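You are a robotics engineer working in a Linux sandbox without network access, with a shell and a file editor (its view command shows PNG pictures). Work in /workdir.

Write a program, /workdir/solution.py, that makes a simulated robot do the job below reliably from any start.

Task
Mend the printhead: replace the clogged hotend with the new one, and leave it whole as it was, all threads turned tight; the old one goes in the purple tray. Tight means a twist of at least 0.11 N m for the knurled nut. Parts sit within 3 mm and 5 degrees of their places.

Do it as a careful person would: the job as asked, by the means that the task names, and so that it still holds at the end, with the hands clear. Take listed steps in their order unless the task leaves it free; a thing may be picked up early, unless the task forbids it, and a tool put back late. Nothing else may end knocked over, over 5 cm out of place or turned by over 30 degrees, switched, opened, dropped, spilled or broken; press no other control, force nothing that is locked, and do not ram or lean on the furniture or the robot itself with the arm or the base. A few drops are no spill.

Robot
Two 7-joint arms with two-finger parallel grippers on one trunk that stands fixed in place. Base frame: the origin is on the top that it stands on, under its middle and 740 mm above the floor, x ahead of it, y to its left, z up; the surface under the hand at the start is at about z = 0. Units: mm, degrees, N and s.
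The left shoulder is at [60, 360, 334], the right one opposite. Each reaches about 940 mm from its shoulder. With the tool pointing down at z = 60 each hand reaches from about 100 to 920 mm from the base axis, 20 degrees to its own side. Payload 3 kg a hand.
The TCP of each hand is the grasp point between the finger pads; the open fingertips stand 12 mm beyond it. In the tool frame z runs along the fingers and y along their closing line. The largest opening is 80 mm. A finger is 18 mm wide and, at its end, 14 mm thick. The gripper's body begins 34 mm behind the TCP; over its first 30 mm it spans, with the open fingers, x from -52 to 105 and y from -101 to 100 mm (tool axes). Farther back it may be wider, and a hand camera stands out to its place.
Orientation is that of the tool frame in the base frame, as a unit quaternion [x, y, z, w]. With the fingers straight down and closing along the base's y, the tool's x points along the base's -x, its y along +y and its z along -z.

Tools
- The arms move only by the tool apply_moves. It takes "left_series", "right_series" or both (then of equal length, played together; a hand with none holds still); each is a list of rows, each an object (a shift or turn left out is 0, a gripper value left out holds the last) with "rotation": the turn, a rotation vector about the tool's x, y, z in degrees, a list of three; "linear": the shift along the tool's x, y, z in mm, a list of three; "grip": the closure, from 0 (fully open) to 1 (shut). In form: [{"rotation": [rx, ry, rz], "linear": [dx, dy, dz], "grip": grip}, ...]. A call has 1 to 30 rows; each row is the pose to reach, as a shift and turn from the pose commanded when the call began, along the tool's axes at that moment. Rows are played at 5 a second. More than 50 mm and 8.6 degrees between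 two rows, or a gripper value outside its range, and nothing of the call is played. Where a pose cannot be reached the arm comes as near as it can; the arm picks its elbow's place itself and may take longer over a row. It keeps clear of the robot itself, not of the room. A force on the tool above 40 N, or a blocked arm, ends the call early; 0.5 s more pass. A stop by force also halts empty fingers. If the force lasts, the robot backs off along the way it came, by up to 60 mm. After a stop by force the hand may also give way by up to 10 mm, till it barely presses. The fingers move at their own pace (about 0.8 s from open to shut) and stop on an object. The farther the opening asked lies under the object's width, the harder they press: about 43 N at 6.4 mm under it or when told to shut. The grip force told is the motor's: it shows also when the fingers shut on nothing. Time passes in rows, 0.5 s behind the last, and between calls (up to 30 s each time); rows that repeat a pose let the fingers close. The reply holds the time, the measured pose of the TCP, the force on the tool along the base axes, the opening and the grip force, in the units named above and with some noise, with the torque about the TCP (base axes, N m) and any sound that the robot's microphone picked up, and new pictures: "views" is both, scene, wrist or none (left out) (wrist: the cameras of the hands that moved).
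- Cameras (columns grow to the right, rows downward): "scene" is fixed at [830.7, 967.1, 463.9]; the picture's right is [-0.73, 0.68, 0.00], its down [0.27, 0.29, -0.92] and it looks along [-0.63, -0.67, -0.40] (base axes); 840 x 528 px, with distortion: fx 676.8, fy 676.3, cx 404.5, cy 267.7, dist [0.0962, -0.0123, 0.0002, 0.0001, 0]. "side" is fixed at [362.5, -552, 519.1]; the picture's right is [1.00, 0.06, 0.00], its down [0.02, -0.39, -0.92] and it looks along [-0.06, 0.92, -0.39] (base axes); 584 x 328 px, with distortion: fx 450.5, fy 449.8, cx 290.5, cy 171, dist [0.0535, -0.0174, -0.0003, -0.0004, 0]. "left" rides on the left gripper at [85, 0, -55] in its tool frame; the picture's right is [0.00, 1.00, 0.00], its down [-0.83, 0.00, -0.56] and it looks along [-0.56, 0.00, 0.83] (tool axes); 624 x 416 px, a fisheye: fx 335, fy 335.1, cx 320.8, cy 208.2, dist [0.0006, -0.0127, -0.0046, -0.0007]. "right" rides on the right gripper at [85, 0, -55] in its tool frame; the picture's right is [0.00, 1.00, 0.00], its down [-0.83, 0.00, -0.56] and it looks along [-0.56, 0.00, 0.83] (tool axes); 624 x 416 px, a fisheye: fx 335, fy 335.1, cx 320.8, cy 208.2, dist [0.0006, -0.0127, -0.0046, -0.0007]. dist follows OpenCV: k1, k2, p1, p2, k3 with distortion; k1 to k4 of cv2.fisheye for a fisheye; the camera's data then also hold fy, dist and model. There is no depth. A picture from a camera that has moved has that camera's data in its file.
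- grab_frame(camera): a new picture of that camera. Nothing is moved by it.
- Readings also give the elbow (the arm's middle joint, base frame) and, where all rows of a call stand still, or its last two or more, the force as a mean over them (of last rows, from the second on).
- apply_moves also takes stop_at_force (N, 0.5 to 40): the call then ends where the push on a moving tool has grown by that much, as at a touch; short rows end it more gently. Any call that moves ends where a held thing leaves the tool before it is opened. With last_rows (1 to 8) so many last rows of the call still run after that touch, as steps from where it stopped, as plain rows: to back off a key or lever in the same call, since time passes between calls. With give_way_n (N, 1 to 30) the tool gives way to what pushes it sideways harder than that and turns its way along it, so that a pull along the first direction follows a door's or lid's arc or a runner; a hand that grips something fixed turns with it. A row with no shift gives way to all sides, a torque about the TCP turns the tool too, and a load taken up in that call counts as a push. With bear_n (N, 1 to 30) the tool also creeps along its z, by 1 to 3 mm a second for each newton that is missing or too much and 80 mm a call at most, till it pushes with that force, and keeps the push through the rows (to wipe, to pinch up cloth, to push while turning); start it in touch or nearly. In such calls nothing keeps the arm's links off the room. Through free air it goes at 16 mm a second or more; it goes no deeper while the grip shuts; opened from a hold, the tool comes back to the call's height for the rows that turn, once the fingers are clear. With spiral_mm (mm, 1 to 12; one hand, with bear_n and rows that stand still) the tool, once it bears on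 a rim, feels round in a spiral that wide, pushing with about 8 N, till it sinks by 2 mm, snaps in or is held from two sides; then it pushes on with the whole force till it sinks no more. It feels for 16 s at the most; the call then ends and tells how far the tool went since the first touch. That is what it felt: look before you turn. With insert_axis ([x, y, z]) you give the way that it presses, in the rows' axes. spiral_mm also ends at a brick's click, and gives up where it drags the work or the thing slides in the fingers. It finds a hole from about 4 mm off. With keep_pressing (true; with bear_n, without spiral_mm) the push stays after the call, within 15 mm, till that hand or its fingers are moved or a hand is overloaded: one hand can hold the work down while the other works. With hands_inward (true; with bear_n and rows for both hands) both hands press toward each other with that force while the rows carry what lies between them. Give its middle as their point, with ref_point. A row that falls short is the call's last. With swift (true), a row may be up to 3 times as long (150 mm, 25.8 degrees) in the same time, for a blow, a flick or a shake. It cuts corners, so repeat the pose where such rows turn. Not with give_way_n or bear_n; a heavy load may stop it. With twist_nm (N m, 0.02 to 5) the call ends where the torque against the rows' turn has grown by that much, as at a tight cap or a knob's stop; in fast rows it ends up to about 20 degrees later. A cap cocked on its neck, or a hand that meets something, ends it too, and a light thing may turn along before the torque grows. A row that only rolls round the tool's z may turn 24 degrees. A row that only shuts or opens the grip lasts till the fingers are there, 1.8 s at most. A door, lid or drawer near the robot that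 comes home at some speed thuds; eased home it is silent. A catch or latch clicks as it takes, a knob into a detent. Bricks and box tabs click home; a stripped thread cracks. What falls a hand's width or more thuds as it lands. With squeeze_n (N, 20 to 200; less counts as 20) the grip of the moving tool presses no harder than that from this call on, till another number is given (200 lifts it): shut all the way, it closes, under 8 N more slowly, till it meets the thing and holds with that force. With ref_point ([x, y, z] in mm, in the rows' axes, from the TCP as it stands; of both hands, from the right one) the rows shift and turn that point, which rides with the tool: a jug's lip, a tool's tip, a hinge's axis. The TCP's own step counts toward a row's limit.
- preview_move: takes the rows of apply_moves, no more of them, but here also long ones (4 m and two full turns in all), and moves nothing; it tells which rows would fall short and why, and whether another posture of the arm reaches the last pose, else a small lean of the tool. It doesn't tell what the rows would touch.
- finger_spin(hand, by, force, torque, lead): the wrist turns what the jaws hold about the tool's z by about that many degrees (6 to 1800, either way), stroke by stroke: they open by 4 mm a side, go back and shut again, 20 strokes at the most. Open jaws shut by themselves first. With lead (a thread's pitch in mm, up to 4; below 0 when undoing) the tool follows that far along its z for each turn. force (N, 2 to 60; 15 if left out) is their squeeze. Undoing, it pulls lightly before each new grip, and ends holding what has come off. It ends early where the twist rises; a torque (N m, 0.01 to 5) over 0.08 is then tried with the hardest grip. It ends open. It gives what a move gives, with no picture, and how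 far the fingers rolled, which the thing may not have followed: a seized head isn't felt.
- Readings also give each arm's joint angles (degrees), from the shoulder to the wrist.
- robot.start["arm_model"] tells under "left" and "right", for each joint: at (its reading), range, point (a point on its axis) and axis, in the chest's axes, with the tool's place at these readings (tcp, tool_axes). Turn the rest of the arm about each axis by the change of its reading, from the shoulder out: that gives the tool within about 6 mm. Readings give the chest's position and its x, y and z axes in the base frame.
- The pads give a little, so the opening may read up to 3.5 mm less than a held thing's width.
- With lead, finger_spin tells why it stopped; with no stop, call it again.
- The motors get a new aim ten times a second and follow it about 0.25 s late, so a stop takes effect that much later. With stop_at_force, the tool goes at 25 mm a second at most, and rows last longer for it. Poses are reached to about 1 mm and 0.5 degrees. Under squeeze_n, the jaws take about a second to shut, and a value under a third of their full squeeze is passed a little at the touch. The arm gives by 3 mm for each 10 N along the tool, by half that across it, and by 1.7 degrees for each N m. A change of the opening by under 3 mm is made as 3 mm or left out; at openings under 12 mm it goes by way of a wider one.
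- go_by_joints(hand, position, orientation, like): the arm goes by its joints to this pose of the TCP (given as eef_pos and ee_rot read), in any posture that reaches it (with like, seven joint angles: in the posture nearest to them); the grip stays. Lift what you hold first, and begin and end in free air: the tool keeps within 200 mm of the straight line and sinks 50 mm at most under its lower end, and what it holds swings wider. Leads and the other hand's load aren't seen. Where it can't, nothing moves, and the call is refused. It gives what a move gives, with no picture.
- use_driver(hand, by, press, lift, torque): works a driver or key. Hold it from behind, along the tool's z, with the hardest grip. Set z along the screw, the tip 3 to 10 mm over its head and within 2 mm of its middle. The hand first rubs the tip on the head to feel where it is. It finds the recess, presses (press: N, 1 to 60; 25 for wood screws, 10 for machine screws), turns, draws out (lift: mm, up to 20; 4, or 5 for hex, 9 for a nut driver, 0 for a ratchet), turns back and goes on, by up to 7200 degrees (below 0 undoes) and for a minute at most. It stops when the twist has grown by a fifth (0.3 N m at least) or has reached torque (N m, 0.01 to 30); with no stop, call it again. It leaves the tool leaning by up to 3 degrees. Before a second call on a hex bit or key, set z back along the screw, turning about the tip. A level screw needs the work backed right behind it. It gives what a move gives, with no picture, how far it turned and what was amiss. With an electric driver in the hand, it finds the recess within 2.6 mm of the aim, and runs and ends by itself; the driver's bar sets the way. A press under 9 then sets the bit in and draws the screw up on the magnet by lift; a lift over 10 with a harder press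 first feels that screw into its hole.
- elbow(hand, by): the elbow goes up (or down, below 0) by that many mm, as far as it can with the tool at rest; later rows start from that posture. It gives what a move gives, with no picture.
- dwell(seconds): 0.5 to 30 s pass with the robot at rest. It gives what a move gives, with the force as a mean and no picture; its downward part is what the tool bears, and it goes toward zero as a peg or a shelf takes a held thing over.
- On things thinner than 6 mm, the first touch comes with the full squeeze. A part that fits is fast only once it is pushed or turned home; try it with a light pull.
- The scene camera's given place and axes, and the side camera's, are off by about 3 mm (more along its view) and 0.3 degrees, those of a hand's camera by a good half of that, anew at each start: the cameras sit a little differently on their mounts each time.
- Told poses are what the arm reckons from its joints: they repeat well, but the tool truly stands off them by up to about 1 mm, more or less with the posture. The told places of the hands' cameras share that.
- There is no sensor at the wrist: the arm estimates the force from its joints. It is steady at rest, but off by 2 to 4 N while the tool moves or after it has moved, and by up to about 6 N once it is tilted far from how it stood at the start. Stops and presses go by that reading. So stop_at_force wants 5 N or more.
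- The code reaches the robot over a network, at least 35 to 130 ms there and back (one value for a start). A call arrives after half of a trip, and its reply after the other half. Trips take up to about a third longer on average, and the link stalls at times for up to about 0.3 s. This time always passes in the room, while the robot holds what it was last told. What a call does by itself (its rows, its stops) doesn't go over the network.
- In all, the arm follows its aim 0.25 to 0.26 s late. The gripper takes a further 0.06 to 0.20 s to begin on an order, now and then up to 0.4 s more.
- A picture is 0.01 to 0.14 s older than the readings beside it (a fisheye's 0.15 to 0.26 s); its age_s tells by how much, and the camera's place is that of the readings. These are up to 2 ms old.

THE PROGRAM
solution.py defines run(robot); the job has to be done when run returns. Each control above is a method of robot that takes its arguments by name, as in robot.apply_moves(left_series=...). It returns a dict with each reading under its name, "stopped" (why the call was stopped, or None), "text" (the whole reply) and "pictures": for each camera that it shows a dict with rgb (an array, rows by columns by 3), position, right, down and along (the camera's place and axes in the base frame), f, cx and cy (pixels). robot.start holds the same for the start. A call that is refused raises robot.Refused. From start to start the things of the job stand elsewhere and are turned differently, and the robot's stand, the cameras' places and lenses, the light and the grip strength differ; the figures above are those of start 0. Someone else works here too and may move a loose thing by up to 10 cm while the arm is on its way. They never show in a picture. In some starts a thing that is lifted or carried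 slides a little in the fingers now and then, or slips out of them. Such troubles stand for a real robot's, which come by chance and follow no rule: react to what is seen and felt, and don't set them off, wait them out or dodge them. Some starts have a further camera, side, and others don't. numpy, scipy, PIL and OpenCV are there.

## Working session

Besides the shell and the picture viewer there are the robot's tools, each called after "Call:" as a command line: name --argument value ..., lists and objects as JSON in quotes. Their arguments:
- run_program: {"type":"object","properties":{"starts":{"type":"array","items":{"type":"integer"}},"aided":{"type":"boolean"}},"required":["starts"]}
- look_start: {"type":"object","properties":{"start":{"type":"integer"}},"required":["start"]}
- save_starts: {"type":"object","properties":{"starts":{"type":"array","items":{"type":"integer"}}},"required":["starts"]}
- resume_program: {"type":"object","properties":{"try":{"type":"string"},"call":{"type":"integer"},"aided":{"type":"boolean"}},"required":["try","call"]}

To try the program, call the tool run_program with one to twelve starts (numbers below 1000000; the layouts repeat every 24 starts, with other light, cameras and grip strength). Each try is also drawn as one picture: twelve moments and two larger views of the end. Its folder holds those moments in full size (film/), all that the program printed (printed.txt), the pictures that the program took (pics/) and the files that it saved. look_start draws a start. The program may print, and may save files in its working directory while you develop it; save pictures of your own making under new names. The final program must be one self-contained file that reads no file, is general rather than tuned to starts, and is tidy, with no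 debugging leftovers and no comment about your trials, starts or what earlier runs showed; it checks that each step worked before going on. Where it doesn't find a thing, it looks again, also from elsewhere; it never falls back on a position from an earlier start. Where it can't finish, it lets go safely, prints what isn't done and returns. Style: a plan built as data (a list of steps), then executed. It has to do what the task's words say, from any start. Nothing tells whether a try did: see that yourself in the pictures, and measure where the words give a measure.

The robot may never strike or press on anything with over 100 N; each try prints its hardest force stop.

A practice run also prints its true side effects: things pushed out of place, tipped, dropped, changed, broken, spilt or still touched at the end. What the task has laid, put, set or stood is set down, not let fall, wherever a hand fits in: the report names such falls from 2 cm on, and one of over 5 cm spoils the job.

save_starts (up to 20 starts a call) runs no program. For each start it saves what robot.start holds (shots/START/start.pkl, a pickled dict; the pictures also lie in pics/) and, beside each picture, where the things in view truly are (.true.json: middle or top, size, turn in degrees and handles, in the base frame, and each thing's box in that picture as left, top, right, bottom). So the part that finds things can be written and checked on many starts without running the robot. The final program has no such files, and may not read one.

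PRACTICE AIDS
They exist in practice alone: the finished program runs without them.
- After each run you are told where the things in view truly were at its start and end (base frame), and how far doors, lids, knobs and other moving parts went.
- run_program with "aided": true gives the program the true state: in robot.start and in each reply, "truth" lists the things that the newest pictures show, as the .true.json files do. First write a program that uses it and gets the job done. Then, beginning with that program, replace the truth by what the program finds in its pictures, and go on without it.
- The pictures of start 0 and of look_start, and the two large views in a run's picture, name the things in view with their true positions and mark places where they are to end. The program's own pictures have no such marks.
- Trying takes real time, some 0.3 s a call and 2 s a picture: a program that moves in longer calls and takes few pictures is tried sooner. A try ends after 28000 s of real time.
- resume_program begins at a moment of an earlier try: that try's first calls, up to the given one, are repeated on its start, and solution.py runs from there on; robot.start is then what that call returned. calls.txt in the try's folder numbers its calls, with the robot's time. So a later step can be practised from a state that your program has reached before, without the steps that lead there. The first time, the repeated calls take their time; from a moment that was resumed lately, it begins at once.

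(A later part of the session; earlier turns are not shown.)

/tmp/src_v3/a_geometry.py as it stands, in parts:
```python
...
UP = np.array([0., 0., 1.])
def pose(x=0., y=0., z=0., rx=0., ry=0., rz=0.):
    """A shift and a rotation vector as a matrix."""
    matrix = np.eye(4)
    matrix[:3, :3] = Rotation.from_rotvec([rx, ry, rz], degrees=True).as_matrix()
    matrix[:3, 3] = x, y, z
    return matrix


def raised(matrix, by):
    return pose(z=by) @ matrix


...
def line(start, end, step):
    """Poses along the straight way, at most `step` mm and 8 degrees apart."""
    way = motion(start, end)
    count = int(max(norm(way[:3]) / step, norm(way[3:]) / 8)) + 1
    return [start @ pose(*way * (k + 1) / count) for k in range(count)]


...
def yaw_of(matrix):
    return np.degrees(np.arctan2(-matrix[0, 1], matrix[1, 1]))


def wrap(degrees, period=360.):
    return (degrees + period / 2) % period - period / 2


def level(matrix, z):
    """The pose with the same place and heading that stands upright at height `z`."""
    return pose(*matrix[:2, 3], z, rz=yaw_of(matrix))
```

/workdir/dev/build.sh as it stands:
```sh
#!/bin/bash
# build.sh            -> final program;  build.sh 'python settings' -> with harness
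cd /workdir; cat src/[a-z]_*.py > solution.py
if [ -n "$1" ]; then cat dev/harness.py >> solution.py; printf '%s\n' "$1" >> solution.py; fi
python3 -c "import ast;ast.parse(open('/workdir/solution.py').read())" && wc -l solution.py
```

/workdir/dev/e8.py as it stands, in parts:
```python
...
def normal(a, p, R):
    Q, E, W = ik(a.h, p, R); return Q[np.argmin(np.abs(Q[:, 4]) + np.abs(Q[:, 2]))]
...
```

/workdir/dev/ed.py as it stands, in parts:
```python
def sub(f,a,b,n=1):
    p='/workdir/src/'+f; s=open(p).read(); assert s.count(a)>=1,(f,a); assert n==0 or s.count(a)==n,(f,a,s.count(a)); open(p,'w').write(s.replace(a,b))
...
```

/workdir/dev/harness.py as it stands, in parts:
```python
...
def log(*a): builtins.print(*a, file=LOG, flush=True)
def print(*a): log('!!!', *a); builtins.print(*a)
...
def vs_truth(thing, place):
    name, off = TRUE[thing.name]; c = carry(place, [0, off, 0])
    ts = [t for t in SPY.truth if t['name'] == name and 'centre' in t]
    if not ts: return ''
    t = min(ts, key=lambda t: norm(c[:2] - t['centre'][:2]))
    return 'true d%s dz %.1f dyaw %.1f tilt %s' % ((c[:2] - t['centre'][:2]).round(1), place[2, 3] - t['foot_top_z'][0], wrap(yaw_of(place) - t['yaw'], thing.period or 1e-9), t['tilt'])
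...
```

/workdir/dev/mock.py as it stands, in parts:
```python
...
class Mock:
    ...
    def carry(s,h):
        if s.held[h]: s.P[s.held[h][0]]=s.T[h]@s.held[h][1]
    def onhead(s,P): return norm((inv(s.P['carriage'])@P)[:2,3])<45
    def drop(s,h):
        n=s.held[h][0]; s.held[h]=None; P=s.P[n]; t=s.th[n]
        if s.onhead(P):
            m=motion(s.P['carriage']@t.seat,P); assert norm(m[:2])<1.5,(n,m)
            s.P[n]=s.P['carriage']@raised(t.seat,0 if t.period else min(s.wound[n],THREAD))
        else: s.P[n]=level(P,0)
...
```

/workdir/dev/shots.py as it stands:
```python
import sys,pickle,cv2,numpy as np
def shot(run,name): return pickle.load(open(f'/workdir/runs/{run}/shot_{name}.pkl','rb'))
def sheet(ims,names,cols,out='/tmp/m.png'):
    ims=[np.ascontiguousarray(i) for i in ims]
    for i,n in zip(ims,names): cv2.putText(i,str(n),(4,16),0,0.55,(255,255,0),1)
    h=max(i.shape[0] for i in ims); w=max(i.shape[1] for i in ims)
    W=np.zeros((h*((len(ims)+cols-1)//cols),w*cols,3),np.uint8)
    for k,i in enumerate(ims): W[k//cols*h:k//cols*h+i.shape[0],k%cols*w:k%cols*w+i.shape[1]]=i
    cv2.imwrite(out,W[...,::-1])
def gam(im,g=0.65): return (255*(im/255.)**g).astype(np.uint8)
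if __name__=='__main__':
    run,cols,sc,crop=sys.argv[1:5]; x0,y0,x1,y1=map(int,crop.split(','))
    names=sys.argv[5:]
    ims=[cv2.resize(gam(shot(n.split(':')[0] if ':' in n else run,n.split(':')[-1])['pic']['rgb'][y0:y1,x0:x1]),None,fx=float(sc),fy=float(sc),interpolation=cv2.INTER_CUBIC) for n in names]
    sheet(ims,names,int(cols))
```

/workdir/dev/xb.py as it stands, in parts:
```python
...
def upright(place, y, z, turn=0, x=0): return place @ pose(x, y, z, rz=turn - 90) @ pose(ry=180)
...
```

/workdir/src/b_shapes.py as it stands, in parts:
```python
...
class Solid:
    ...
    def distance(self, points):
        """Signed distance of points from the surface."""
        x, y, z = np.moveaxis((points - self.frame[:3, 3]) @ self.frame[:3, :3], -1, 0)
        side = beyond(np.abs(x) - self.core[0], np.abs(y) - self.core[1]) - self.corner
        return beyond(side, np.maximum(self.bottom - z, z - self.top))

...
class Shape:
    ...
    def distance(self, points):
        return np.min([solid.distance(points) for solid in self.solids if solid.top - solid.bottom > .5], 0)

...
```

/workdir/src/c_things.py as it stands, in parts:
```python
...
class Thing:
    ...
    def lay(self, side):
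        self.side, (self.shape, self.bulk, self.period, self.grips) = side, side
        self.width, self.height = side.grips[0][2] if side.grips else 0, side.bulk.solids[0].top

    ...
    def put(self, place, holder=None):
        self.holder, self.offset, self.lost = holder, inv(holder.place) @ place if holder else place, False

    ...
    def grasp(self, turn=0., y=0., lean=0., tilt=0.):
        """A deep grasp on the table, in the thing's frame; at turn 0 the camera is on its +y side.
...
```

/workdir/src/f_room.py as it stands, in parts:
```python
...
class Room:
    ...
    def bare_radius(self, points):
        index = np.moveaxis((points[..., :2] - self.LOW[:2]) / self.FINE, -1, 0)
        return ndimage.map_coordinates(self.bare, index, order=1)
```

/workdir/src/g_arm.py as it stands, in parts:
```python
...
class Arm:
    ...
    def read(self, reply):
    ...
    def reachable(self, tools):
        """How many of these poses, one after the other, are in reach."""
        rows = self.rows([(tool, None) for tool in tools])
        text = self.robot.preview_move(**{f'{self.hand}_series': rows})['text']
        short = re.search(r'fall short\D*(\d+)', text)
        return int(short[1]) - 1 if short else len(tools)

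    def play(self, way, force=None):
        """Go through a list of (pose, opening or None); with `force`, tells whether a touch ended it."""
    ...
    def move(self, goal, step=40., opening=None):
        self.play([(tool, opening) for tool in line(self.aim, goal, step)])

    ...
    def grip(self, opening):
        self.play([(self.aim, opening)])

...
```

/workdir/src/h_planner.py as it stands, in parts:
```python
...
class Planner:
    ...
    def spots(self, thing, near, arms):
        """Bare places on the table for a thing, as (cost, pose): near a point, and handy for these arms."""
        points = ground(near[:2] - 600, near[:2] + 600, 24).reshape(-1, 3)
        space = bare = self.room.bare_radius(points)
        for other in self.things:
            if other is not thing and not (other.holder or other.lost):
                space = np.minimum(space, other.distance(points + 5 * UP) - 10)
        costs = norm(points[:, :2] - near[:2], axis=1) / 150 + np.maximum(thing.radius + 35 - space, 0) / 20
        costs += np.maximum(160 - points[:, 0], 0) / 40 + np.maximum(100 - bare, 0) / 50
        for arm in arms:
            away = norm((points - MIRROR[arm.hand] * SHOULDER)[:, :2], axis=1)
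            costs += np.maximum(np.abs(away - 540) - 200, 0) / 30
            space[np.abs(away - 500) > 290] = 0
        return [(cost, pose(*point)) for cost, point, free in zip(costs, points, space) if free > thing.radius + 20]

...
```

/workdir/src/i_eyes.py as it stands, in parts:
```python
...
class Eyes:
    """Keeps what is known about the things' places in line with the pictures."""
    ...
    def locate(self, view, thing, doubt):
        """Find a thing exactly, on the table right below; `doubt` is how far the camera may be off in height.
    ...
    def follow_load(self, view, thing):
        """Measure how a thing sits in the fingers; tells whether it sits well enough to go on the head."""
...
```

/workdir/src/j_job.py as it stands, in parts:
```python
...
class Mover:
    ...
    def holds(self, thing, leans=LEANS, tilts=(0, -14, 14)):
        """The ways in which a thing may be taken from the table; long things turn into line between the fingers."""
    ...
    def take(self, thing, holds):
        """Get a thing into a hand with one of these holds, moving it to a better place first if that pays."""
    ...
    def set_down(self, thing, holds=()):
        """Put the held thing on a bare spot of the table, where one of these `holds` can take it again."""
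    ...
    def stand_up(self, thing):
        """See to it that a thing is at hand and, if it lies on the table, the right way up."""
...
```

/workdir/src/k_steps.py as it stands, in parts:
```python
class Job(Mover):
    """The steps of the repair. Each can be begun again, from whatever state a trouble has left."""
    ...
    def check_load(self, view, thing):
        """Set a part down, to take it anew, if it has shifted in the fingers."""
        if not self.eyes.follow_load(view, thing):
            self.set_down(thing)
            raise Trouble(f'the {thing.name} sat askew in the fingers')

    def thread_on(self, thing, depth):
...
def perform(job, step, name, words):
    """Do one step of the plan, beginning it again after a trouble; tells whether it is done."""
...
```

```bash
cd /workdir; cat dev/mock.py dev/harness.py dev/all.sh dev/bg.sh dev/ed.py
```

```text
from r3 import *
import traceback, builtins
NAMES=('left0','right0','right1','right2','left1','left2')
class Refused(Exception): pass
def leaflet_gap(Ls,balls):
    out=np.inf
    for L in Ls:
        p=carry(inv(L),balls[...,:3]); a=np.array([-96,0.]); b=np.array([50,265.]); q=p[...,1:]
        def seg(a,b):
            t=np.clip((q-a)@(b-a)/((b-a)@(b-a)),0,1); return norm(q-a-t[...,None]*(b-a),axis=-1)
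        d=np.minimum(seg(a,b),seg(np.array([96,0.]),b)); d=np.hypot(d,np.maximum(np.abs(p[...,0])-210,0))
        out=np.minimum(out,(d-balls[...,3]).min())
    return out
class Mock:
    Refused=Refused
    def __init__(s,l,seed=0,move=0,slip=0):
        s.l=l; s.rng=np.random.default_rng(seed); s.move=move; s.slip=slip; s.L=leaflets(l)
        st=pickle.load(open(f'/workdir/shots/{l}/start.pkl','rb')); s.q={h:np.array(st[h+'_joint angles'],float) for h in MIRROR}
        s.T={h:skeleton(h,s.q[h][None])[0][0] for h in MIRROR}; s.w={h:80. for h in MIRROR}; s.held={h:None for h in MIRROR}
        s.th=make_things(); H,N,R=things_true(l); s.P={n:H@t.seat for n,t in s.th.items() if t.seat is not None}; s.P.update({'carriage':H,'new hotend':N,'tray':R})
        s.home=dict(s.q); s.clock=0; s.calls=0; s.pics=0; s.gap=np.inf; s.gapat=None; s.wound={'front nut':0,'rear nut':0}; s.start=s.reply(); s.swings=0; s.strokes=0; s.step=''
    def reply(s,stopped=None,text=''):
        r={'stopped':stopped,'text':text,'clock':s.clock}
        for h in MIRROR:
            r.update({h+'_eef_pos':s.T[h][:3,3].tolist(),h+'_ee_rot':Rotation.from_matrix(s.T[h][:3,:3]).as_quat().tolist(),h+'_joint angles':s.q[h].tolist(),h+'_grip_width':s.w[h],h+'_grip_force':20. if s.held[h] else 0.,h+'_contact_force':[0,0,0],h+'_moment':[0,0,0]})
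        return r
    def solve(s,h,T,q,lim=40):
        q0=q; q=q.copy(); Wt=np.array([1,1,1,4,4,4.])
        for it in range(14):
            Ts=skeleton(h,q+np.r_[np.zeros((1,7)),np.eye(7)*.01])[0]; S=inv(Ts[0])@np.r_[Ts[1:],T[None]]
            M=np.c_[S[:,:3,3],Rotation.from_matrix(S[:,:3,:3]).as_rotvec(degrees=True)]*Wt; J=M[:7].T/.01; e=M[7]
            if it>1 and norm(e)<.02: break
            pull=np.clip((s.home[h]-q)*[0,0,.5,0,0,0,0],-6,6) if it==0 else np.zeros(7)
            w=np.ones(7)
            for _ in range(3):
                Jw=J*w; d=w*(pull+Jw.T@np.linalg.solve(Jw@Jw.T+.01*np.eye(6),e-Jw@pull)); out=(q+d<LOWEST)|(q+d>HIGHEST)
                if not out.any(): break
                w[out]*=.02
            q=np.clip(q+d*min(1,15/(np.abs(d).max()+1e-9)),LOWEST,HIGHEST)
        return q if norm(e)<1 and np.abs(q-q0).max()<lim else None
    def check(s,h,Q):
        t,b=skeleton(h,Q); hb=hand_balls(s.w[h]); hs=np.tile(hb,(len(Q),1,1)); hs[...,:3]=hb[:,:3]@t[:,:3,:3].swapaxes(1,2)+t[:,None,:3,3]
        g=leaflet_gap(s.L,np.concatenate([hs,b[:,8:]],1))
        if g<s.gap: s.gap=g; s.gapat=s.step
        if g<10 and '-v' in sys.argv:
            B=np.concatenate([hs,b[:,8:]],1); G=np.array([[leaflet_gap(s.L,x[None]) for x in r] for r in B]); i,j=np.unravel_index(G.argmin(),G.shape)
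            builtins.print('      leaflet %.0f'%g,h,len(Q),i,'ball',j,B[i,j].round(),'room %.0f'%(s.job.planner.room.distance(B[i,j,:3][None])[0]-B[i,j,3]),Q[i].round(),[f.name for f in traceback.extract_stack()[-7:-2]])
    def tools(s,k): (key,rows),=[(a,b) for a,b in k.items() if a.endswith('series')]; h=key[:-7]; return h,rows,[s.T[h]@pose(*r['linear'],*r['rotation']) for r in rows]
    def preview_move(s,**k):
        h,rows,Ts=s.tools(k); q=s.q[h]
        for i,T in enumerate(Ts):
            q=s.solve(h,T,q)
            if q is None and '-v' in sys.argv: builtins.print('      preview short',h,s.q[h].round(),s.T[h][:3,3],'->',T[:3,3],Ts[-1][:3,3],[f.name for f in traceback.extract_stack()[-6:-1]])
            if q is None: return {'text':'hand would fall short: row %d'%(i+1)}
        return {'text':'every row is in reach'}
    def carry(s,h):
        if s.held[h]: s.P[s.held[h][0]]=s.T[h]@s.held[h][1]
    def onhead(s,P): return norm((inv(s.P['carriage'])@P)[:2,3])<45
    def drop(s,h):
        n=s.held[h][0]; s.held[h]=None; P=s.P[n]; t=s.th[n]
        if s.onhead(P):
            m=motion(s.P['carriage']@t.seat,P); assert norm(m[:2])<1.5,(n,m)
            s.P[n]=s.P['carriage']@raised(t.seat,0 if t.period else min(s.wound[n],THREAD))
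        else: s.P[n]=level(P,0)
    def apply_moves(s,stop_at_force=None,**k):
        h,rows,Ts=s.tools(k); assert 1<=len(rows)<=30; s.calls+=1; s.clock+=.5
        for r,T in zip(rows,Ts):
            m=motion(s.T[h],T); assert norm(m[:3])<=50 and (norm(m[3:])<=8.6 or norm(m[3:5])<.01 and abs(m[5])<=24.001),m
            s.clock+=.2; q=s.solve(h,T,s.q[h])
            if q is None:
                if '-v' in sys.argv: builtins.print('      short',h,s.q[h].round(),s.T[h][:3,3],'->',T[:3,3],m,[f.name for f in traceback.extract_stack()[-6:-1]])
                return s.reply()
            if s.held[h] and s.held[h][0] in s.wound and s.onhead(s.P[s.held[h][0]]) and s.P[s.held[h][0]][2,3]<98:
                n=s.held[h][0]; s.wound[n]=np.clip(s.wound[n]-m[5]*PITCH/360,0,THREAD+.01)
                if s.wound[n]<THREAD and m[2]<-1 and stop_at_force: return s.reply('force',"row's line")
            if stop_at_force and s.onhead(T) and T[2,3]<(67.5 if norm((inv(s.P['carriage'])@T)[:2,3])>10 else 60) and m[2]>0: return s.reply('force',"row's line")
            s.T[h],s.q[h]=T,q; s.carry(h); s.check(h,q[None])
            if s.move and T[2,3]<100 and norm((T-s.P['new hotend'])[:2,3])<20:
                s.move=0
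                for _ in range(99):
                    P=pose(*circle(s.rng.uniform(0,360))*s.rng.uniform(50,100))@s.P['new hotend']@pose(rz=s.rng.uniform(-30,30))
                    if all(s.th[n].bulk.distance(carry(inv(s.P[n]),P[:3,3]+5*UP))>s.th['new hotend'].radius+12 for n in s.P if n!='new hotend') and stand().distance(P[:3,3]+5*UP)>60 and leaflet_gap(s.L,np.r_[P[:3,3],60][None])>0 and s.job.planner.room.bare_radius(P[None,:3,3])>20: s.P['new hotend']=P; break
            if 'grip' in r:
                w=80*(1-r['grip']); assert 0<=w<=80
                if s.held[h] and w>s.th[s.held[h][0]].width: s.drop(h)
                if not s.held[h]:
                    c=[(norm((s.P[n]@t.grasp()-T)[:3,3]),n) for n,t in s.th.items() if t.width>w and s.w[h]>t.width]
                    if c and min(c)[0]<(12 if 'hot' in min(c)[1] else 7):
                        n=min(c)[1]; t=s.th[n]; P=s.P[n]; ax=T[:3,1]; yaw=np.degrees(np.arctan2(ax[1],ax[0]))
                        P=P@pose(rz=wrap(yaw-yaw_of(P),180)); s.held[h]=n,inv(T)@P; s.w[h]=t.width-1; s.strokes+=not t.period
                    else: s.w[h]=w
        return s.reply()
    def go_by_joints(s,hand,position,orientation,like):
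        like=np.array(like); T=skeleton(hand,like[None])[0][0]; s.calls+=1; s.swings+=1; s.clock+=.7+np.abs(like-s.q[hand]).max()/43
        s.check(hand,np.linspace(s.q[hand],like,40)); s.T[hand],s.q[hand]=T,like; s.home[hand]=like; s.carry(hand)
        if s.held[hand] and s.slip and not s.onhead(T) and s.rng.random()<s.slip and s.job.planner.room.bare_radius(T[None,:3,3])>40:
            n=s.held[hand][0]; s.drop(hand); s.P[n]=pose(*s.rng.normal(0,8,2))@s.P[n]@pose(rz=s.rng.normal(0,20)); return s.reply('lost','lost')
        return s.reply()
    def finger_spin(s,hand,**k): s.clock+=20; return s.reply(None,'rose to the torque')
    def grab_frame(s,camera):
        s.pics+=1
        for n in NAMES:
            sh=SHOTS.setdefault((s.l,n),None) or SHOTS.__setitem__((s.l,n),shot(runof(s.l),n)) or SHOTS[s.l,n]
            if n.startswith(camera) and norm(sh['p']-s.T[camera][:3,3])<3: return {'pictures':{camera:sh['pic']}}
        C=(s.T[camera]@CAMERA)[:3,:3]; return {'pictures':{camera:dict(sh['pic'],rgb=sh['pic']['rgb'],right=C[:,0],down=C[:,1],along=C[:,2],fake=True)}}
SHOTS={}
real_sightings=Eyes.sightings
def m_match(self,view,thing,guess,spans,slack,shape=None):
    P=W.P[thing.name]; per=thing.period
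    P=P@pose(rz=(lambda d: d-wrap(d,per) if per else d)(yaw_of(guess)-yaw_of(P))) if abs(P[2,2])>.99 else P
    m=np.abs(motion(guess,P)); ok=(m[:3]<np.array(spans[:3])+2.5+np.array([0,0,3])).all() and m[5]<spans[5]+3 and view.shows(carry(P,[[0,0,20 if thing.radius<50 else 60]])).all()|(thing.radius>60)|bool(thing.holder)
    return (.8,P@pose(*W.rng.normal(0,.15,2))) if ok else (.1,guess)
def m_sightings(self,views,thing,middle,span):
    if not views[-1].picture.get('fake'): return real_sightings(self,views,thing,middle,span)
    P=W.P[thing.name]; px=[v.project(P[None,:3,3])[0] for v in views]
    return [pose(*W.rng.normal(0,1,2))@P@pose(rz=W.rng.normal(0,3))] if any(10<u<614 and 10<v<287 for u,v in px) and np.abs(P[:2,3]-middle[:2]).max()<span else []
def m_cal(self,arm,views,places): self.head.put(W.P['carriage']); arm.doubt=.5
Eyes.match,Eyes.sightings,Eyes.calibrate=m_match,m_sightings,m_cal
_route=Planner.route
def m_route(self,arm,goal):
    t=time.time(); way=_route(self,arm,goal)
    if '-v' in sys.argv and (way is None or len(way)>3 or time.time()-t>2): builtins.print('      route %.1fs'%(time.time()-t),arm.hand,way and len(way),arm.joints.round(),goal.round(),skeleton(arm.hand,np.array([arm.joints,goal]))[0][:,:3,3].round().tolist(),self.sweep(arm,np.array([arm.joints,goal])).round(),arm.load and arm.load.name)
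    return way
Planner.route=m_route
def trial(l,verbose=False,**k):
    global W
    W=Mock(l,**k); job=W.job=Job(W); out=[]; t0=time.time(); notes=[]
    import lib
    lib.print=lambda *a: notes.append(' '.join(map(str,a)))
    ok=True; tm=[]
    for step in PLAN:
        W.step=step[2]; t=time.time(); c=W.clock; sw=W.swings
        try: ok=perform(job,*step)
        except Exception: notes.append(traceback.format_exc()[-700:]); ok=False
        tm.append(time.time()-t)
        if verbose:
            th=job.things[step[1]]; builtins.print('  %-40s %.1fs cpu %.0f sim %d swings'%(step[2],tm[-1],W.clock-c,W.swings-sw),th.place[:3,3] if th.offset is not None else '',*[(a.hand[0],a.joints.round().astype(int).tolist()) for a in job.arms if np.abs(a.joints-a.rest).max()>40])
        if not ok: break
    del lib.print
    print(l,'OK ' if ok else 'FAIL '+step[2],[a.hand for a in job.team],'sim %.0f calls %d swings %d pics %d strokes %d cpu %.0f max %.0f leaflet %.0f (%s)'%(W.clock,W.calls,W.swings,W.pics,W.strokes,time.time()-t0,max(tm),W.gap,W.gapat))
    for n in dict.fromkeys(notes): print('     ',n[:900],'x%d'%notes.count(n))
    return job
if __name__=='__main__':
    kw={a.split('=')[0]:float(a.split('=')[1]) if '.' in a else int(a.split('=')[1]) for a in sys.argv[1:] if '=' in a}
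    for l in [int(a) for a in sys.argv[1:] if a.isdigit()] or range(24): trial(l,'-v' in sys.argv,**kw)


# ======== development harness
import os, pickle, time, traceback, builtins
np.set_printoptions(precision=2, suppress=True, linewidth=220)
LOG = open('log.txt', 'a')
def log(*a): builtins.print(*a, file=LOG, flush=True)
def print(*a): log('!!!', *a); builtins.print(*a)
TRUE = {'carriage': ('head carriage', 24), 'new hotend': ('new hotend', -3.5), 'old hotend': ('clogged hotend', -3.5), 'clamp': ('neck clamp', 0), 'duct': ('cooling duct', -9),
        'shroud': ('fan shroud', 0), 'fan': ('head fan', 0), 'grille': ('fan grille', 0), 'rear nut': ('knurled nut', 0), 'front nut': ('knurled nut', 0), 'tray': ('purple tray', 0)}
class Spy:
    def __init__(s, robot):
        s.r, s.Refused, s.start, s.n, s.t, s.truth, s.job, s.pic, s.last = robot, robot.Refused, robot.start, 0, time.time(), [], None, 0, robot.start
    def __getattr__(s, name):
        def call(**k):
            t0 = time.time(); cpu = t0 - s.t
            hand = k.get('hand') or k.get('camera') or [a for a in k if a.endswith('series')][0][:-7]
            who = '<'.join([f.name for f in traceback.extract_stack()[:-1] if f.name not in ('play', '<genexpr>', 'run', 'perform', '<module>')][:-4:-1])
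            try: rep = getattr(s.r, name)(**k)
            except s.Refused as e:
                log('   REFUSED', who, np.round(k.get('like', [])), str(e)[:300]); s.t = time.time(); raise
            s.n += 1; s.t = time.time()
            if name == 'preview_move':
                if 'fall short' in rep['text']: log('   PREVIEW', who, len(k[hand + '_series']), rep['text'][:400].replace('\n', ' '))
                return rep
            arm = s.job.arms[hand == 'right']
            if name == 'grab_frame':
                s.pic += 1; s.truth = rep.get('truth') or []
                pickle.dump(dict(pic=rep['pictures'][hand], p=arm.place[:3, 3], R=arm.place[:3, :3], w=arm.opening, q=arm.joints, truth=rep.get('truth'), mount=arm.mount, state=state(s.job)), open('shot_%d.pkl' % s.pic, 'wb'))
                log('      pic', s.pic, who); return rep
            s.last = rep
            extra = [l[:200] for l in rep['text'].split('\n') if not l.startswith(('left_', 'right_', 'chest', 'clock', 'hardest', 'stops so', 'right joints', 'left joints'))]
            q = np.array(rep[hand + '_joint angles']); T = pose(*rep[hand + '_eef_pos']); T[:3, :3] = Rotation.from_quat(rep[hand + '_ee_rot']).as_matrix()
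            if name == 'apply_moves': r = k[hand + '_series']; m = motion(arm.aim @ pose(*r[-1]['linear'], *r[-1]['rotation']), T); more = 'n%d e%s' % (len(r), m[:3].round(1)) + (' rot%s' % m[3:].round(1) if norm(m[3:]) > 1 else '')
            elif name == 'go_by_joints': d = q - k['like']; more = 'e%s' % (T[:3, 3] - k['position']).round(1) + (' dq%s' % d.round() if np.abs(d).max() > 3 else '')
            else: more = ''
            log('%3d %5.1f %2.0f+%2.0fs %s %s' % (s.n, rep['clock'], cpu, s.t - t0, hand[0], who), T[:3, 3].round(1), more, 'F', np.round(rep[hand + '_contact_force']).astype(int), 'w', rep[hand + '_grip_width'], rep[hand + '_grip_force'], q.round().astype(int), *extra)
            return rep
        return call
def state(job):
    name = lambda h: None if h is None else getattr(h, 'name', None) or h.hand
    return dict(things={n: (name(t.holder), t.offset, t.lost) for n, t in job.things.items()}, table=job.eyes.table, team=[a.hand for a in job.team], worker=name(job.worker),
                arms={a.hand: (a.mount, a.doubt, a.aim, a.hover, name(a.load), a.awkward) for a in job.arms})
def restore(job, st, room=None):
    by = {**job.things, **{a.hand: a for a in job.arms}, None: None}
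    for n, (h, o, l) in st['things'].items(): t = job.things[n]; t.holder, t.offset, t.lost = by[h], o, l
    job.eyes.table, job.team, job.worker = st['table'], [by[h] for h in st['team']], by[st['worker']]
    for h, v in st['arms'].items(): a = by[h]; a.mount, a.doubt, a.aim, a.hover, load, a.awkward = v; a.load = by[load]
    if room: job.planner.room.bare = room[0]; job.planner.room.fill(room[1])
def vs_truth(thing, place):
    name, off = TRUE[thing.name]; c = carry(place, [0, off, 0])
    ts = [t for t in SPY.truth if t['name'] == name and 'centre' in t]
    if not ts: return ''
    t = min(ts, key=lambda t: norm(c[:2] - t['centre'][:2]))
    return 'true d%s dz %.1f dyaw %.1f tilt %s' % ((c[:2] - t['centre'][:2]).round(1), place[2, 3] - t['foot_top_z'][0], wrap(yaw_of(place) - t['yaw'], thing.period or 1e-9), t['tilt'])
_match, _sightings, _calibrate = Eyes.match, Eyes.sightings, Eyes.calibrate
def match(self, view, thing, guess, spans, slack, shape=None):
    q, place = _match(self, view, thing, guess, spans, slack, shape)
    log('        match', traceback.extract_stack()[-2].name, thing.name, 'q %.2f' % q, motion(guess, place), vs_truth(thing, place)); return q, place
def sightings(self, views, thing, middle, span):
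    out = _sightings(self, views, thing, middle, span); log('        sightings', thing.name, [(p[:2, 3].round().tolist(), round(yaw_of(p))) for p in out]); return out
def calibrate(self, arm, views, places):
    _calibrate(self, arm, views, places); log('        calibrated', arm.hand, motion(CAMERA, arm.mount), 'table %.2f' % self.table, vs_truth(self.head, self.head.place))
Eyes.match, Eyes.sightings, Eyes.calibrate = match, sightings, calibrate
def run(robot):
    global SPY
    SPY = Spy(robot); job = SPY.job = Job(SPY); first = 0; t0 = time.time()
    if RESUME:
        first = RESUME[1]; restore(job, pickle.load(open('../%s/state_%d.pkl' % RESUME[:2], 'rb')), pickle.load(open('../%s/room.pkl' % RESUME[0], 'rb')))
    plan = PLAN[:STOP]
    for number, step in list(enumerate(plan))[first:]:
        pickle.dump(state(job), open('state_%d.pkl' % number, 'wb')); pickle.dump((job.planner.room.bare, job.planner.room.heights), open('room.pkl', 'wb'))
        log('==== step', number, step[2], 'after call', SPY.n, 'clock', SPY.last['clock'], 'real %.0f' % (time.time() - t0))
        try: ok = perform(job, *step)
        except Exception: log(traceback.format_exc()); builtins.print(traceback.format_exc()[-600:]); return
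        if not ok: print('FAILED at', number, step[2]); return
    pickle.dump(state(job), open('state_%d.pkl' % len(plan), 'wb'))
    if EXTRA: EXTRA(job)
    print('finished, real %.0f s, clock %.0f' % (time.time() - t0, SPY.last['clock']))
RESUME, STOP, EXTRA = None, 99, None
#!/bin/bash
# usage: all.sh "layouts A" "layouts B" [opts]
cd /workdir/dev; A=$1; B=$2; shift 2
export OMP_NUM_THREADS=1 OPENBLAS_NUM_THREADS=1
python3 -u mock.py $A "$@" > /tmp/a.txt 2>&1 &
python3 -u mock.py $B "$@" > /tmp/b.txt 2>&1; wait; cat /tmp/a.txt /tmp/b.txt
#!/bin/bash
# background mock on all layouts, one core
cd /workdir/dev; export OMP_NUM_THREADS=1 OPENBLAS_NUM_THREADS=1
out=$1; shift
nohup nice -n 15 python3 -u mock.py "$@" -v > /tmp/mk/$out.txt 2>&1 &
def sub(f,a,b,n=1):
    p='/workdir/src/'+f; s=open(p).read(); assert s.count(a)>=1,(f,a); assert n==0 or s.count(a)==n,(f,a,s.count(a)); open(p,'w').write(s.replace(a,b))
def cut(f,a,b,new):
    """replace from the start of a up to (not including) b"""
    p='/workdir/src/'+f; s=open(p).read(); assert s.count(a)==1,(f,a,s.count(a)); i=s.index(a); j=s.index(b,i+1) if b else len(s); open(p,'w').write(s[:i]+new+s[j:])
```

```bash
cd /workdir/runs; ls; ls 020_start168 | head -20; grep -l "left the tool" */log.txt; grep -h -B2 "left the tool" */log.txt | cut -c1-260
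```

```text
003_start0
004_start4
005_start0
005_start1
005_start12
005_start16
005_start18
005_start2
005_start20
005_start3
005_start5
005_start6
005_start7
005_start8
006_start28
006_start4
006_start52
006_start76
007_start28
007_start4
007_start52
007_start76
008_start1
008_start25
008_start49
008_start73
009_start100
009_start101
009_start102
009_start103
009_start104
009_start105
009_start106
009_start107
009_start96
009_start97
009_start98
009_start99
010_start108
010_start109
010_start110
010_start111
010_start112
010_start113
010_start114
010_start115
010_start116
010_start117
010_start118
010_start119
011_start4
012_start4
013_start4
014_start12
015_start120
015_start122
015_start124
015_start127
015_start132
015_start137
015_start139
015_start140
016_start28
016_start4
016_start52
016_start76
017_start145
017_start148
017_start149
017_start164
018_start168
018_start170
018_start171
018_start174
018_start175
018_start179
018_start180
018_start184
018_start185
018_start186
018_start187
018_start188
019_start196
019_start220
019_start244
019_start268
019_start292
019_start316
019_start340
019_start364
019_start388
019_start412
019_start436
019_start460
020_start168
020_start187
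020_start364
020_start388
calls.txt
film
film.png
log.txt
pics
printed.txt
room.pkl
shot_1.pkl
shot_10.pkl
shot_11.pkl
shot_12.pkl
shot_13.pkl
shot_14.pkl
shot_15.pkl
shot_16.pkl
shot_17.pkl
shot_18.pkl
shot_19.pkl
shot_2.pkl
shot_20.pkl
018_start168/log.txt
018_start187/log.txt
019_start388/log.txt
020_start187/log.txt
122 180.4  0+ 2s r grip<close_on<pick [224.5 350.   21.3] n1 e[ 0.1 -0.1 -0.2] F [0 0 1] w 20.5 21.0 [  55   59   25   82   -7   40 -135]
124 182.2  0+ 4s r rise<pick<bring [224.1 349.4 155.3] n6 e[-0.5  0.2 -0.3] F [ 0 -1  0] w 20.5 21.4 [  52   45   28   85   -4   50 -134]
125 194.3 26+25s r swing<travel<approach [331.6 340.  134.9] e[-64.9   4.4 -20.1] dq[-10.  -4.  15.  13.   3. -15. -53.] F [-1  0  0] w 16.7 0.0 [ 62  42   8  92  -8  29 -52] heard: thud stopped (right hand): the held thing left the tool; the commanded pose is
--
192 327.0  0+ 3s l rise<travel<approach [327.8 505.3 155.3] n1 e[-0.1  0.2 -0.3] F [ 1  1 -1] w 20.7 17.5 [  91   59 -103  167   70   62  -54]
193 330.4  2+ 9s l swing<travel<approach [210.9 616.2 139.5] e[ 0.5  0.1 -0.2] F [3 0 0] w 20.7 17.5 [  59   43 -103  164   51   53  -24]
194 332.0  0+ 5s l swing<travel<approach [283.9 609.9 104.2] e[-62.9 -11.  -23. ] dq[ 16.   8. -15.  10.   9.  -6.   3.] F [ 2 -1  0] w 17.8 0.0 [ 50  16 -93 160  44  38 -41] stopped (left hand): the held thing left the tool; the commanded pose is now the meas
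--
   REFUSED swing<travel<approach [-46. -45.  12. 155.  51.   7.  28.] it found no way there; nothing moved
251 523.3  0+ 4s l swing<travel<approach [351.3 566.3 638.4] e[ 0.  -0.1 -0.1] F [ 0 -3 -2] w 20.6 22.2 [-63 -66  36 155  77  -5   8]
252 526.9  0+ 8s l swing<travel<approach [385.  627.9 205.3] e[40.3 -0.9 50.3] dq[-12.  -4.  17.  -2.  -3.   1.   4.] F [ 1 -1  0] w 16.1 0.0 [-20 -13 -20 155 -14  30  80] heard: thud stopped (left hand): the held thing left the tool; the commanded pose is now
--
 35  37.3  0+ 3s r move<_run_code<_run_module_as_main [ 660.3 -214.3   14.1] n3 e[-0.2  0.  -0.1] F [ 0 -2  1] w 38.7 0.1 [ 14  41  -1 109   1  29 -14]
 36  38.5  0+ 4s r grip<_run_code<_run_module_as_main [ 660.1 -214.3   14. ] n1 e[-0.   0.1 -0. ] F [ 0 -2  1] w 20.8 17.3 [ 14  41  -1 109   1  29 -14]
 37  40.3  0+ 5s r move<_run_code<_run_module_as_main [ 659.4 -214.4  155.6] n6 e[ 0.6  0.3 -0.6] F [ 1 -3  0] w 17.9 0.1 [ 14  25  -1 112   0  43 -14] heard: thud stopped in row 6 (right hand): the held thing left the tool; the commanded pose is now the measu
--
104 107.3  0+ 3s r move<_run_code<_run_module_as_main [ 499.2 -190.2   13.9] n3 e[-0.4 -0.   0.1] F [-1 -2  1] w 38.7 0.1 [ 11  28   7 140 -15  13 -70]
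105 108.3  0+ 2s r grip<_run_code<_run_module_as_main [ 499.  -190.3   13.6] n1 e[-0.3  0.2  0.4] F [-1 -2  1] w 20.8 17.7 [ 11  28   7 140 -15  13 -70]
106 109.6  0+ 4s r move<_run_code<_run_module_as_main [ 498.8 -190.9   93.1] n6 e[ 0.2  0.5 61.9] F [0 0 1] w 17.9 0.0 [  6  14  14 143  -9  23 -75] stopped in row 4 (right hand): the held thing left the tool; the commanded pose is now the measured one
--
309 658.1  0+12s l feel<pull_off<discard [296.3 482.5 115.7] n14 e[-0.4  0.2 -0.2] F [ 0  0 -2] w 20.6 25.4 [  32   14  -69  151 -149  -27  -69]
311 659.1  0+ 3s l rise<pull_off<discard [296.2 482.5 132. ] n1 e[-0.5  0.2  0. ] F [-1  0 -2] w 20.6 25.2 [  40   12  -76  150 -155  -29  -63]
312 673.2 12+39s l swing<travel<approach [405.8 367.6 197.8] e[ -8.1  11.1 -13.7] dq[-2.  4.  1. -0. -1. -1.  0.] F [-1  0 -1] w 15.4 0.0 [  40   -9  -65  152 -135  -23  -76] heard: thud stopped (left hand): the held thing left the tool; the commanded pose is 
```

```bash
cd /workdir; grep -n "==== step" runs/020_start388/log.txt; cat dev/x2.py; cat dev/lib.py | head -60; cat dev/r3.py | head -40
```

```text
1:==== step 0 find the things after call 0 clock 0.0 real 0
33:==== step 1 measure the head after call 30 clock 49.4 real 132
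101:==== step 2 undo the front nut after call 42 clock 86.6 real 229
129:==== step 3 undo the rear nut after call 72 clock 169.9 real 806
165:==== step 4 take off the grille after call 107 clock 261.6 real 1666
186:==== step 5 take off the fan after call 129 clock 289.6 real 1771
207:==== step 6 take off the shroud after call 151 clock 316.8 real 1869
228:==== step 7 take off the cooling duct after call 173 clock 345.9 real 1966
249:==== step 8 take off the neck clamp after call 195 clock 376.7 real 2061
270:==== step 9 put the clogged hotend in the purple tray after call 217 clock 407.6 real 2163
STOP = 2
def EXTRA(job):
    def probe(job, t):
        tool = job.over(t)
        if not t.period:
            job.straddle(job.worker, t, tool); a, b = job.roll_range(); log('   ROLL', a, b); arm = job.worker; axis = arm.aim
            arm.play([(axis @ pose(rz=x), None) for x in np.r_[np.linspace(0, a, 12), np.linspace(a, b, 16)]])
    def fetch(job, t):
        job.bring(t, [job.head.place @ t.seat], job.holds(t, job.team, True)); arm = job.worker = t.holder
        arm.move(job.aligned(t, STUD_TOP + 18), 10); view = arm.look(); job.check_load(view, t); job.eyes.follow_head(view)
    def dump(job, t):
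        places = [job.tray.place @ pose(z=4, rz=turn) for turn in range(0, 360, 30)]
        job.bring(t, places, job.holds(t, job.arms, True)); job.eyes.locate(t.holder.look(), job.tray, t.holder.doubt)
    steps = [(probe, n) for n in ('front nut', 'rear nut', 'fan', 'duct', 'clamp', 'old hotend')] + [(fetch, 'new hotend'), (dump, 'new hotend'), (Job.put_aside, 'new hotend'), (fetch, 'new hotend'), (Job.put_aside, 'new hotend')]
    for f, n in steps:
        log('==== extra', f.__name__, n, 'after call', SPY.n, 'clock', SPY.last['clock'])
        if not perform(job, f, n, f.__name__ + ' ' + n): print('FAILED', f.__name__, n)
import sys,glob,pickle,os,time; sys.path.insert(0,'/workdir/dev')
from shots import shot,sheet,gam
for _f in sorted(glob.glob('/workdir/src/[a-z]_*.py')): exec(compile(open(_f).read(),_f,'exec'))
np.set_printoptions(precision=2,suppress=True,linewidth=200)
OFF = {'head carriage': 24, 'neck clamp': 0, 'cooling duct': -9, 'clogged hotend': -3.5, 'new hotend': -3.5}
def tpose(s,name,k=0):
    c=[t for t in s['truth'] if t['name']==name][k]
    ctr=c.get('centre') or c['top']; z=c['foot_top_z'][0] if 'foot_top_z' in c else 0
    return pose(ctr[0],ctr[1],z,rz=c['yaw'])@pose(0,-OFF.get(name,0),0)
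def view(s,mount=None): return View(s['pic'],s['p'],s['w'],CAMERA if mount is None else mount)
def draw(v,shape,place,sc=3,pad=25,size=None):
    px,n,_=sight(v,shape,place,[0]); off=np.arange(-2,2.1,.5); c=v.contrast(px,n,off); k=c.argmax(1)
    x0,y0=np.maximum(px.min(0)-pad,0).astype(int); x1,y1=np.minimum(px.max(0)+pad,[624,416]).astype(int)
    if size: sc=min(size/(x1-x0),size/(y1-y0))
    im=cv2.resize(gam(v.picture['rgb'][y0:y1,x0:x1]),None,fx=sc,fy=sc,interpolation=cv2.INTER_CUBIC)
    for (u,w),kk,cc in zip(px,k,c.max(1)):
        cv2.circle(im,(int(((u-x0+.5)*sc-.5)*8),int(((w-y0+.5)*sc-.5)*8)),11,(0,0,255) if cc<4.5 else (0,255,0) if abs(off[kk])<.6 else (255,0,0),-1,cv2.LINE_AA,3)
    return im
from r2 import *
import kin
def things_true(l):
    T=truthof(l); c=T['head carriage'][0]; H=pose(*c['centre'][:2],0,rz=c['yaw'])@pose(0,-24)
    c=T['new hotend'][0]; N=pose(*c['centre'][:2],0,rz=c['yaw'])@pose(0,3.5)
    c=T['purple tray'][0]; R=pose(*(c.get('centre') or c['top'])[:2],0,rz=c['yaw'])
    return H,N,R
def room_of(l):
    H,N,R=things_true(l); room=Room()
    solids=[box(None,58,-54,102,0,13).placed(H),box(None,31,-45,92,0,66).placed(H),box(None,29,-29,29,0,104).placed(H),box(None,11,-35,28,0,22).placed(N),box(None,70,-55,55,0,28,corner=12).placed(R)]
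    for n in ('left0','left1','left2','right0','right1','right2'): room.add(view(shot(runof(l),n)),solids)
    room.settle(solids); return room
if __name__=='__main__':
    T=kin.down(30,20); P=pose(400,100,100); P[:3,:3]=T
    for h in ('left','right'):
        Q=postures(h,P); t,b=skeleton(h,Q); print(len(Q),np.abs(t-P).max())
    ims=[]
    for l in range(24):
        t=time.time(); room=room_of(l); dt=time.time()-t
        im=cv2.applyColorMap((room.heights/280*255).astype(np.uint8),cv2.COLORMAP_TURBO)[...,::-1]; im=cv2.resize(im,None,fx=3,fy=3,interpolation=0).copy()
        im[room.bare>40]=(150,120,60)
        px=lambda p: np.rint((p[...,:2]-room.LOW[:2])/4).astype(np.int32)[...,::-1]
        H,N,R=things_true(l)
        for L in leaflets(l): cv2.polylines(im,[px(carry(L,[[-210,-96,0],[210,-96,0],[210,96,0],[-210,96,0]]))],True,(255,255,255))
        cv2.polylines(im,[px(carry(H,[[-58,-54,0],[58,-54,0],[58,102,0],[-58,102,0]]))],True,(0,255,0)); cv2.circle(im,px(H[:3,3]).tolist(),34,(0,255,0))
        cv2.circle(im,px(N[:3,3]).tolist(),6,(255,0,0),-1); cv2.circle(im,px(R[:3,3]).tolist(),14,(255,0,255))
        for y in (-360,0,360): cv2.circle(im,px(np.array([60*(y!=0),y,0])).tolist(),16,(255,255,255),2)
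        ims.append(im[::-1,::-1]); 
    print(dt)
    sheet(ims[:12],range(12),4,'/tmp/m.png'); sheet(ims[12:],range(12,24),4,'/tmp/m2.png')
```

```bash
cd /workdir/dev; cat > /tmp/e.py <<'EOF'
from ed import *
sub('h_planner.py','''        space = bare = self.room.bare_radius(points)
        for other in self.things:
            if other is not thing and not (other.holder or other.lost):
                space = np.minimum(space, other.distance(points + 5 * UP) - 10)
''','''        bare = self.room.bare_radius(points)
        space = np.min([bare] + [other.distance(points + 5 * UP) - 10 for other in self.things
                                 if other is not thing and not (other.holder or other.lost)], axis=0)
''')
sub('k_steps.py','''        if not self.eyes.follow_load(view, thing):
            self.set_down(thing)
''','''        if not self.eyes.follow_load(view, thing):
            thing.fallen = True
            self.set_down(thing)
''')
s=open('mock.py').read()
s=s.replace("""        else: s.P[n]=level(P,0)
""","""        else: s.P[n]=settle(t,P)
""")
a=s.index("                    c=[(norm((s.P[n]@t.grasp()"); b=s.index("                    else: s.w[h]=w")
s=s[:a]+"""                    c=[(t.upright.bulk.distance(carry(inv(s.P[n]),T[:3,3]+5*T[:3,2]))+.02*norm((s.P[n]-T)[:3,3]),n) for n,t in s.th.items() if t.grips]
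                    n=min(c)[1]; t=s.th[n]; P=s.P[n]; ax=T[:3,1]; so=t.upright.bulk.solids[0]; dims=np.r_[2*(so.core+so.corner),so.top]
                    if t.period==0 and abs(P[2,2])>.9: k=0; P=P@pose(rz=np.degrees(np.arctan2(*(P[:3,:2].T@ax)[::-1])))
                    else:
                        flat=[k for k in range(3) if abs(P[2,k])<.5]; k=max(flat,key=lambda k: abs(P[:3,k]@ax)); mid=P@so.frame@[0,0,so.top/2,1]
                        d=wrap(np.degrees(np.arctan2(ax[1],ax[0])-np.arctan2(P[1,k],P[0,k])),180); P=pose(*mid[:3],rz=d)@pose(*-mid[:3])@P
                    if min(c)[0]<4 and s.w[h]>dims[k]>w: s.held[h]=n,inv(T)@P; s.w[h]=dims[k]-1; s.strokes+=not t.period
"""+s[b:]
s=s.replace("class Mock:","""def lie(t,side): return side.shape.solids[0].frame@inv(t.upright.shape.solids[0].frame)
def sided(t,side,P):
    spins=[0] if t.period==360 else range(0,360,t.period or 5)
    return max((P@pose(rz=a)@inv(lie(t,side)) for a in spins),key=lambda S:S[2,2])
def settle(t,P):
    side=max(t.sides,key=lambda side:sided(t,side,P)[2,2]); return level(sided(t,side,P),0)@lie(t,side)
class Mock:""")
s=s.replace("w>s.th[s.held[h][0]].width: s.drop(h)","w>s.w[h]+1: s.drop(h)")
s=s.replace("s.P[n]@pose(rz=s.rng.normal(0,20)); return","s.P[n]; t=s.th[n]; s.P[n]=level(s.P[n],0)@pose(rz=s.rng.normal(0,20))@lie(t,t.sides[s.rng.integers(3)*s.tip]); return")
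s=s.replace("move=0,slip=0):","move=0,slip=0,tip=0):\n        s.tip=tip")
s=s.replace("    P=W.P[thing.name]; per=thing.period\n","    P=sided(thing,thing.side,W.P[thing.name]); per=thing.period\n    if P[2,2]<.9: return .1,guess\n")
s=s.replace("    return [pose(*W.rng.normal(0,1,2))@P@pose(rz=W.rng.normal(0,3))]","    P=level(max((sided(thing,side,P) for side in thing.sides),key=lambda S:S[2,2]),0)\n    return [pose(*W.rng.normal(0,1,2))@P@pose(rz=W.rng.normal(0,3))]")
s=s.replace("Eyes.match,Eyes.sightings,Eyes.calibrate=m_match,m_sightings,m_cal","""def m_identify(self,view,thing,doubt):
    P=W.P[thing.name]; side=max(thing.sides,key=lambda side:sided(thing,side,P)[2,2]); thing.lay(side); thing.put(level(sided(thing,side,P),0)); thing.fallen=False; self.locate(view,thing,doubt)
Eyes.match,Eyes.sightings,Eyes.calibrate,Eyes.identify=m_match,m_sightings,m_cal,m_identify""")
open('mock.py','w').write(s)
s=open('harness.py').read()
s=s.replace("(name(t.holder), t.offset, t.lost) for n","(name(t.holder), t.offset, t.lost, t.fallen, [k for k, x in enumerate(t.sides) if x is t.side]) for n")
s=s.replace("    for n, (h, o, l) in st['things'].items(): t = job.things[n]; t.holder, t.offset, t.lost = by[h], o, l\n","""    for n, (h, o, l, *more) in st['things'].items():
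        t = job.things[n]; t.holder, t.offset, t.lost = by[h], o, l
        if more: t.fallen = more[0]; t.lay(t.sides[(more[1] or [0])[0]])
""")
open('harness.py','w').write(s)
EOF
PYTHONDONTWRITEBYTECODE=1 python3 - < /tmp/e.py; timeout 550 ./all.sh "4 1" "4 slip=0.25 tip=1" 2>&1 | cut -c1-900
```

```text
4 FAIL take off the cooling duct ['right'] sim 345 calls 194 swings 41 pics 28 strokes 18 cpu 28 max 6 leaflet 40 (take off the fan)
      Trying to take off the cooling duct: the fingers have not got the duct x8
1 FAIL take off the cooling duct ['right'] sim 345 calls 189 swings 36 pics 28 strokes 18 cpu 21 max 6 leaflet 52 (undo the rear nut)
      Trying to take off the cooling duct: the fingers have not got the duct x8
4 FAIL take off the cooling duct ['right'] sim 348 calls 193 swings 43 pics 29 strokes 18 cpu 31 max 6 leaflet 40 (take off the fan)
      Trying to take off the shroud: the shroud slipped out of the fingers x1
      Trying to take off the cooling duct: the fingers have not got the duct x8
```

```bash
cd /workdir/dev; python3 - <<'EOF'
s=open('mock.py').read()
s=s.replace("T[:3,3]+5*T[:3,2]))+.02*norm((s.P[n]-T)[:3,3]),n) for n,t in s.th.items() if t.grips]","T[:3,3]+8*T[:3,2]))+.02*norm((s.P[n]-T)[:3,3]),n) for n,t in s.th.items() if t.grips and (t.width>w or not s.onhead(T))]")
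s=s.replace("if t.grips and (t.width>w or not s.onhead(T))]","if t.grips and (s.w[h]>t.width>w or not s.onhead(T))] or [(99,'fan')]")
s=s.replace("if min(c)[0]<4 and","if min(c)[0]<7 and")
open('mock.py','w').write(s)
EOF
timeout 550 ./all.sh "4 1" "4 slip=0.25 tip=1" 2>&1 | cut -c1-900
```

```text
4 OK  ['right'] sim 653 calls 351 swings 52 pics 53 strokes 42 cpu 47 max 9 leaflet 40 (take off the fan)
1 OK  ['right'] sim 657 calls 353 swings 54 pics 53 strokes 42 cpu 51 max 11 leaflet 52 (undo the rear nut)
4 OK  ['right'] sim 1174 calls 682 swings 185 pics 97 strokes 42 cpu 220 max 74 leaflet 40 (take off the fan)
      Trying to take off the shroud: the shroud slipped out of the fingers x1
      Trying to take off the cooling duct: the duct slipped out of the fingers x1
      Trying to take off the neck clamp: the clamp slipped out of the fingers x1
      Trying to put on the neck clamp: the clamp slipped out of the fingers x2
      Trying to put on the cooling duct: the duct slipped out of the fingers x3
      Trying to put on the shroud: the shroud slipped out of the fingers x2
```

```bash
cd /workdir/dev; cat > x4.py <<'EOF'
STOP = 2
def EXTRA(job):
    def drop(job, t):
        job.stand_up(t)
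        job.take(t, job.holds(t, (0,), (0,))); arm = t.holder
        arm.move(raised(arm.aim, 150 - arm.aim[2, 3]))
        for a in (60, -60, 40, -40, 0):
            way = line(arm.aim, arm.aim @ pose(rx=a * (-1) ** k), 20)
            if arm.reachable(way) == len(way): break
        back = arm.aim; arm.play([(x, None) for x in way])
        try: arm.grip(50)
        except Trouble: pass
        arm.move(back)
    t = job.things['new hotend']
    for k in range(4):
        for f in (drop, Job.stand_up):
            log('==== extra', f.__name__, 'after call', SPY.n, 'clock', SPY.last['clock'])
            if not perform(job, f, t.name, f.__name__): print('FAILED', f.__name__); return
EOF
python3 - <<'EOF'
s=open('harness.py').read()
s=s.replace("    log('        match', traceback","    if traceback.extract_stack()[-2].name == 'identify': return q, place\n    log('        match', traceback")
s=s.replace("Eyes.match, Eyes.sightings, Eyes.calibrate = match, sightings, calibrate","""_identify = Eyes.identify
def identify(self, view, thing, doubt):
    try: _identify(self, view, thing, doubt)
    finally: log('        identified', thing.name, 'side', [k for k, x in enumerate(thing.sides) if x is thing.side], 'yaw %.0f' % yaw_of(thing.place), vs_truth(thing, thing.place))
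Eyes.match, Eyes.sightings, Eyes.calibrate, Eyes.identify = match, sightings, calibrate, identify""")
open('harness.py','w').write(s)
EOF
mkdir -p /tmp/mk; ./bg.sh all1; cd ..; dev/build.sh "$(cat dev/x4.py)"
```

```text
1906 solution.py
```

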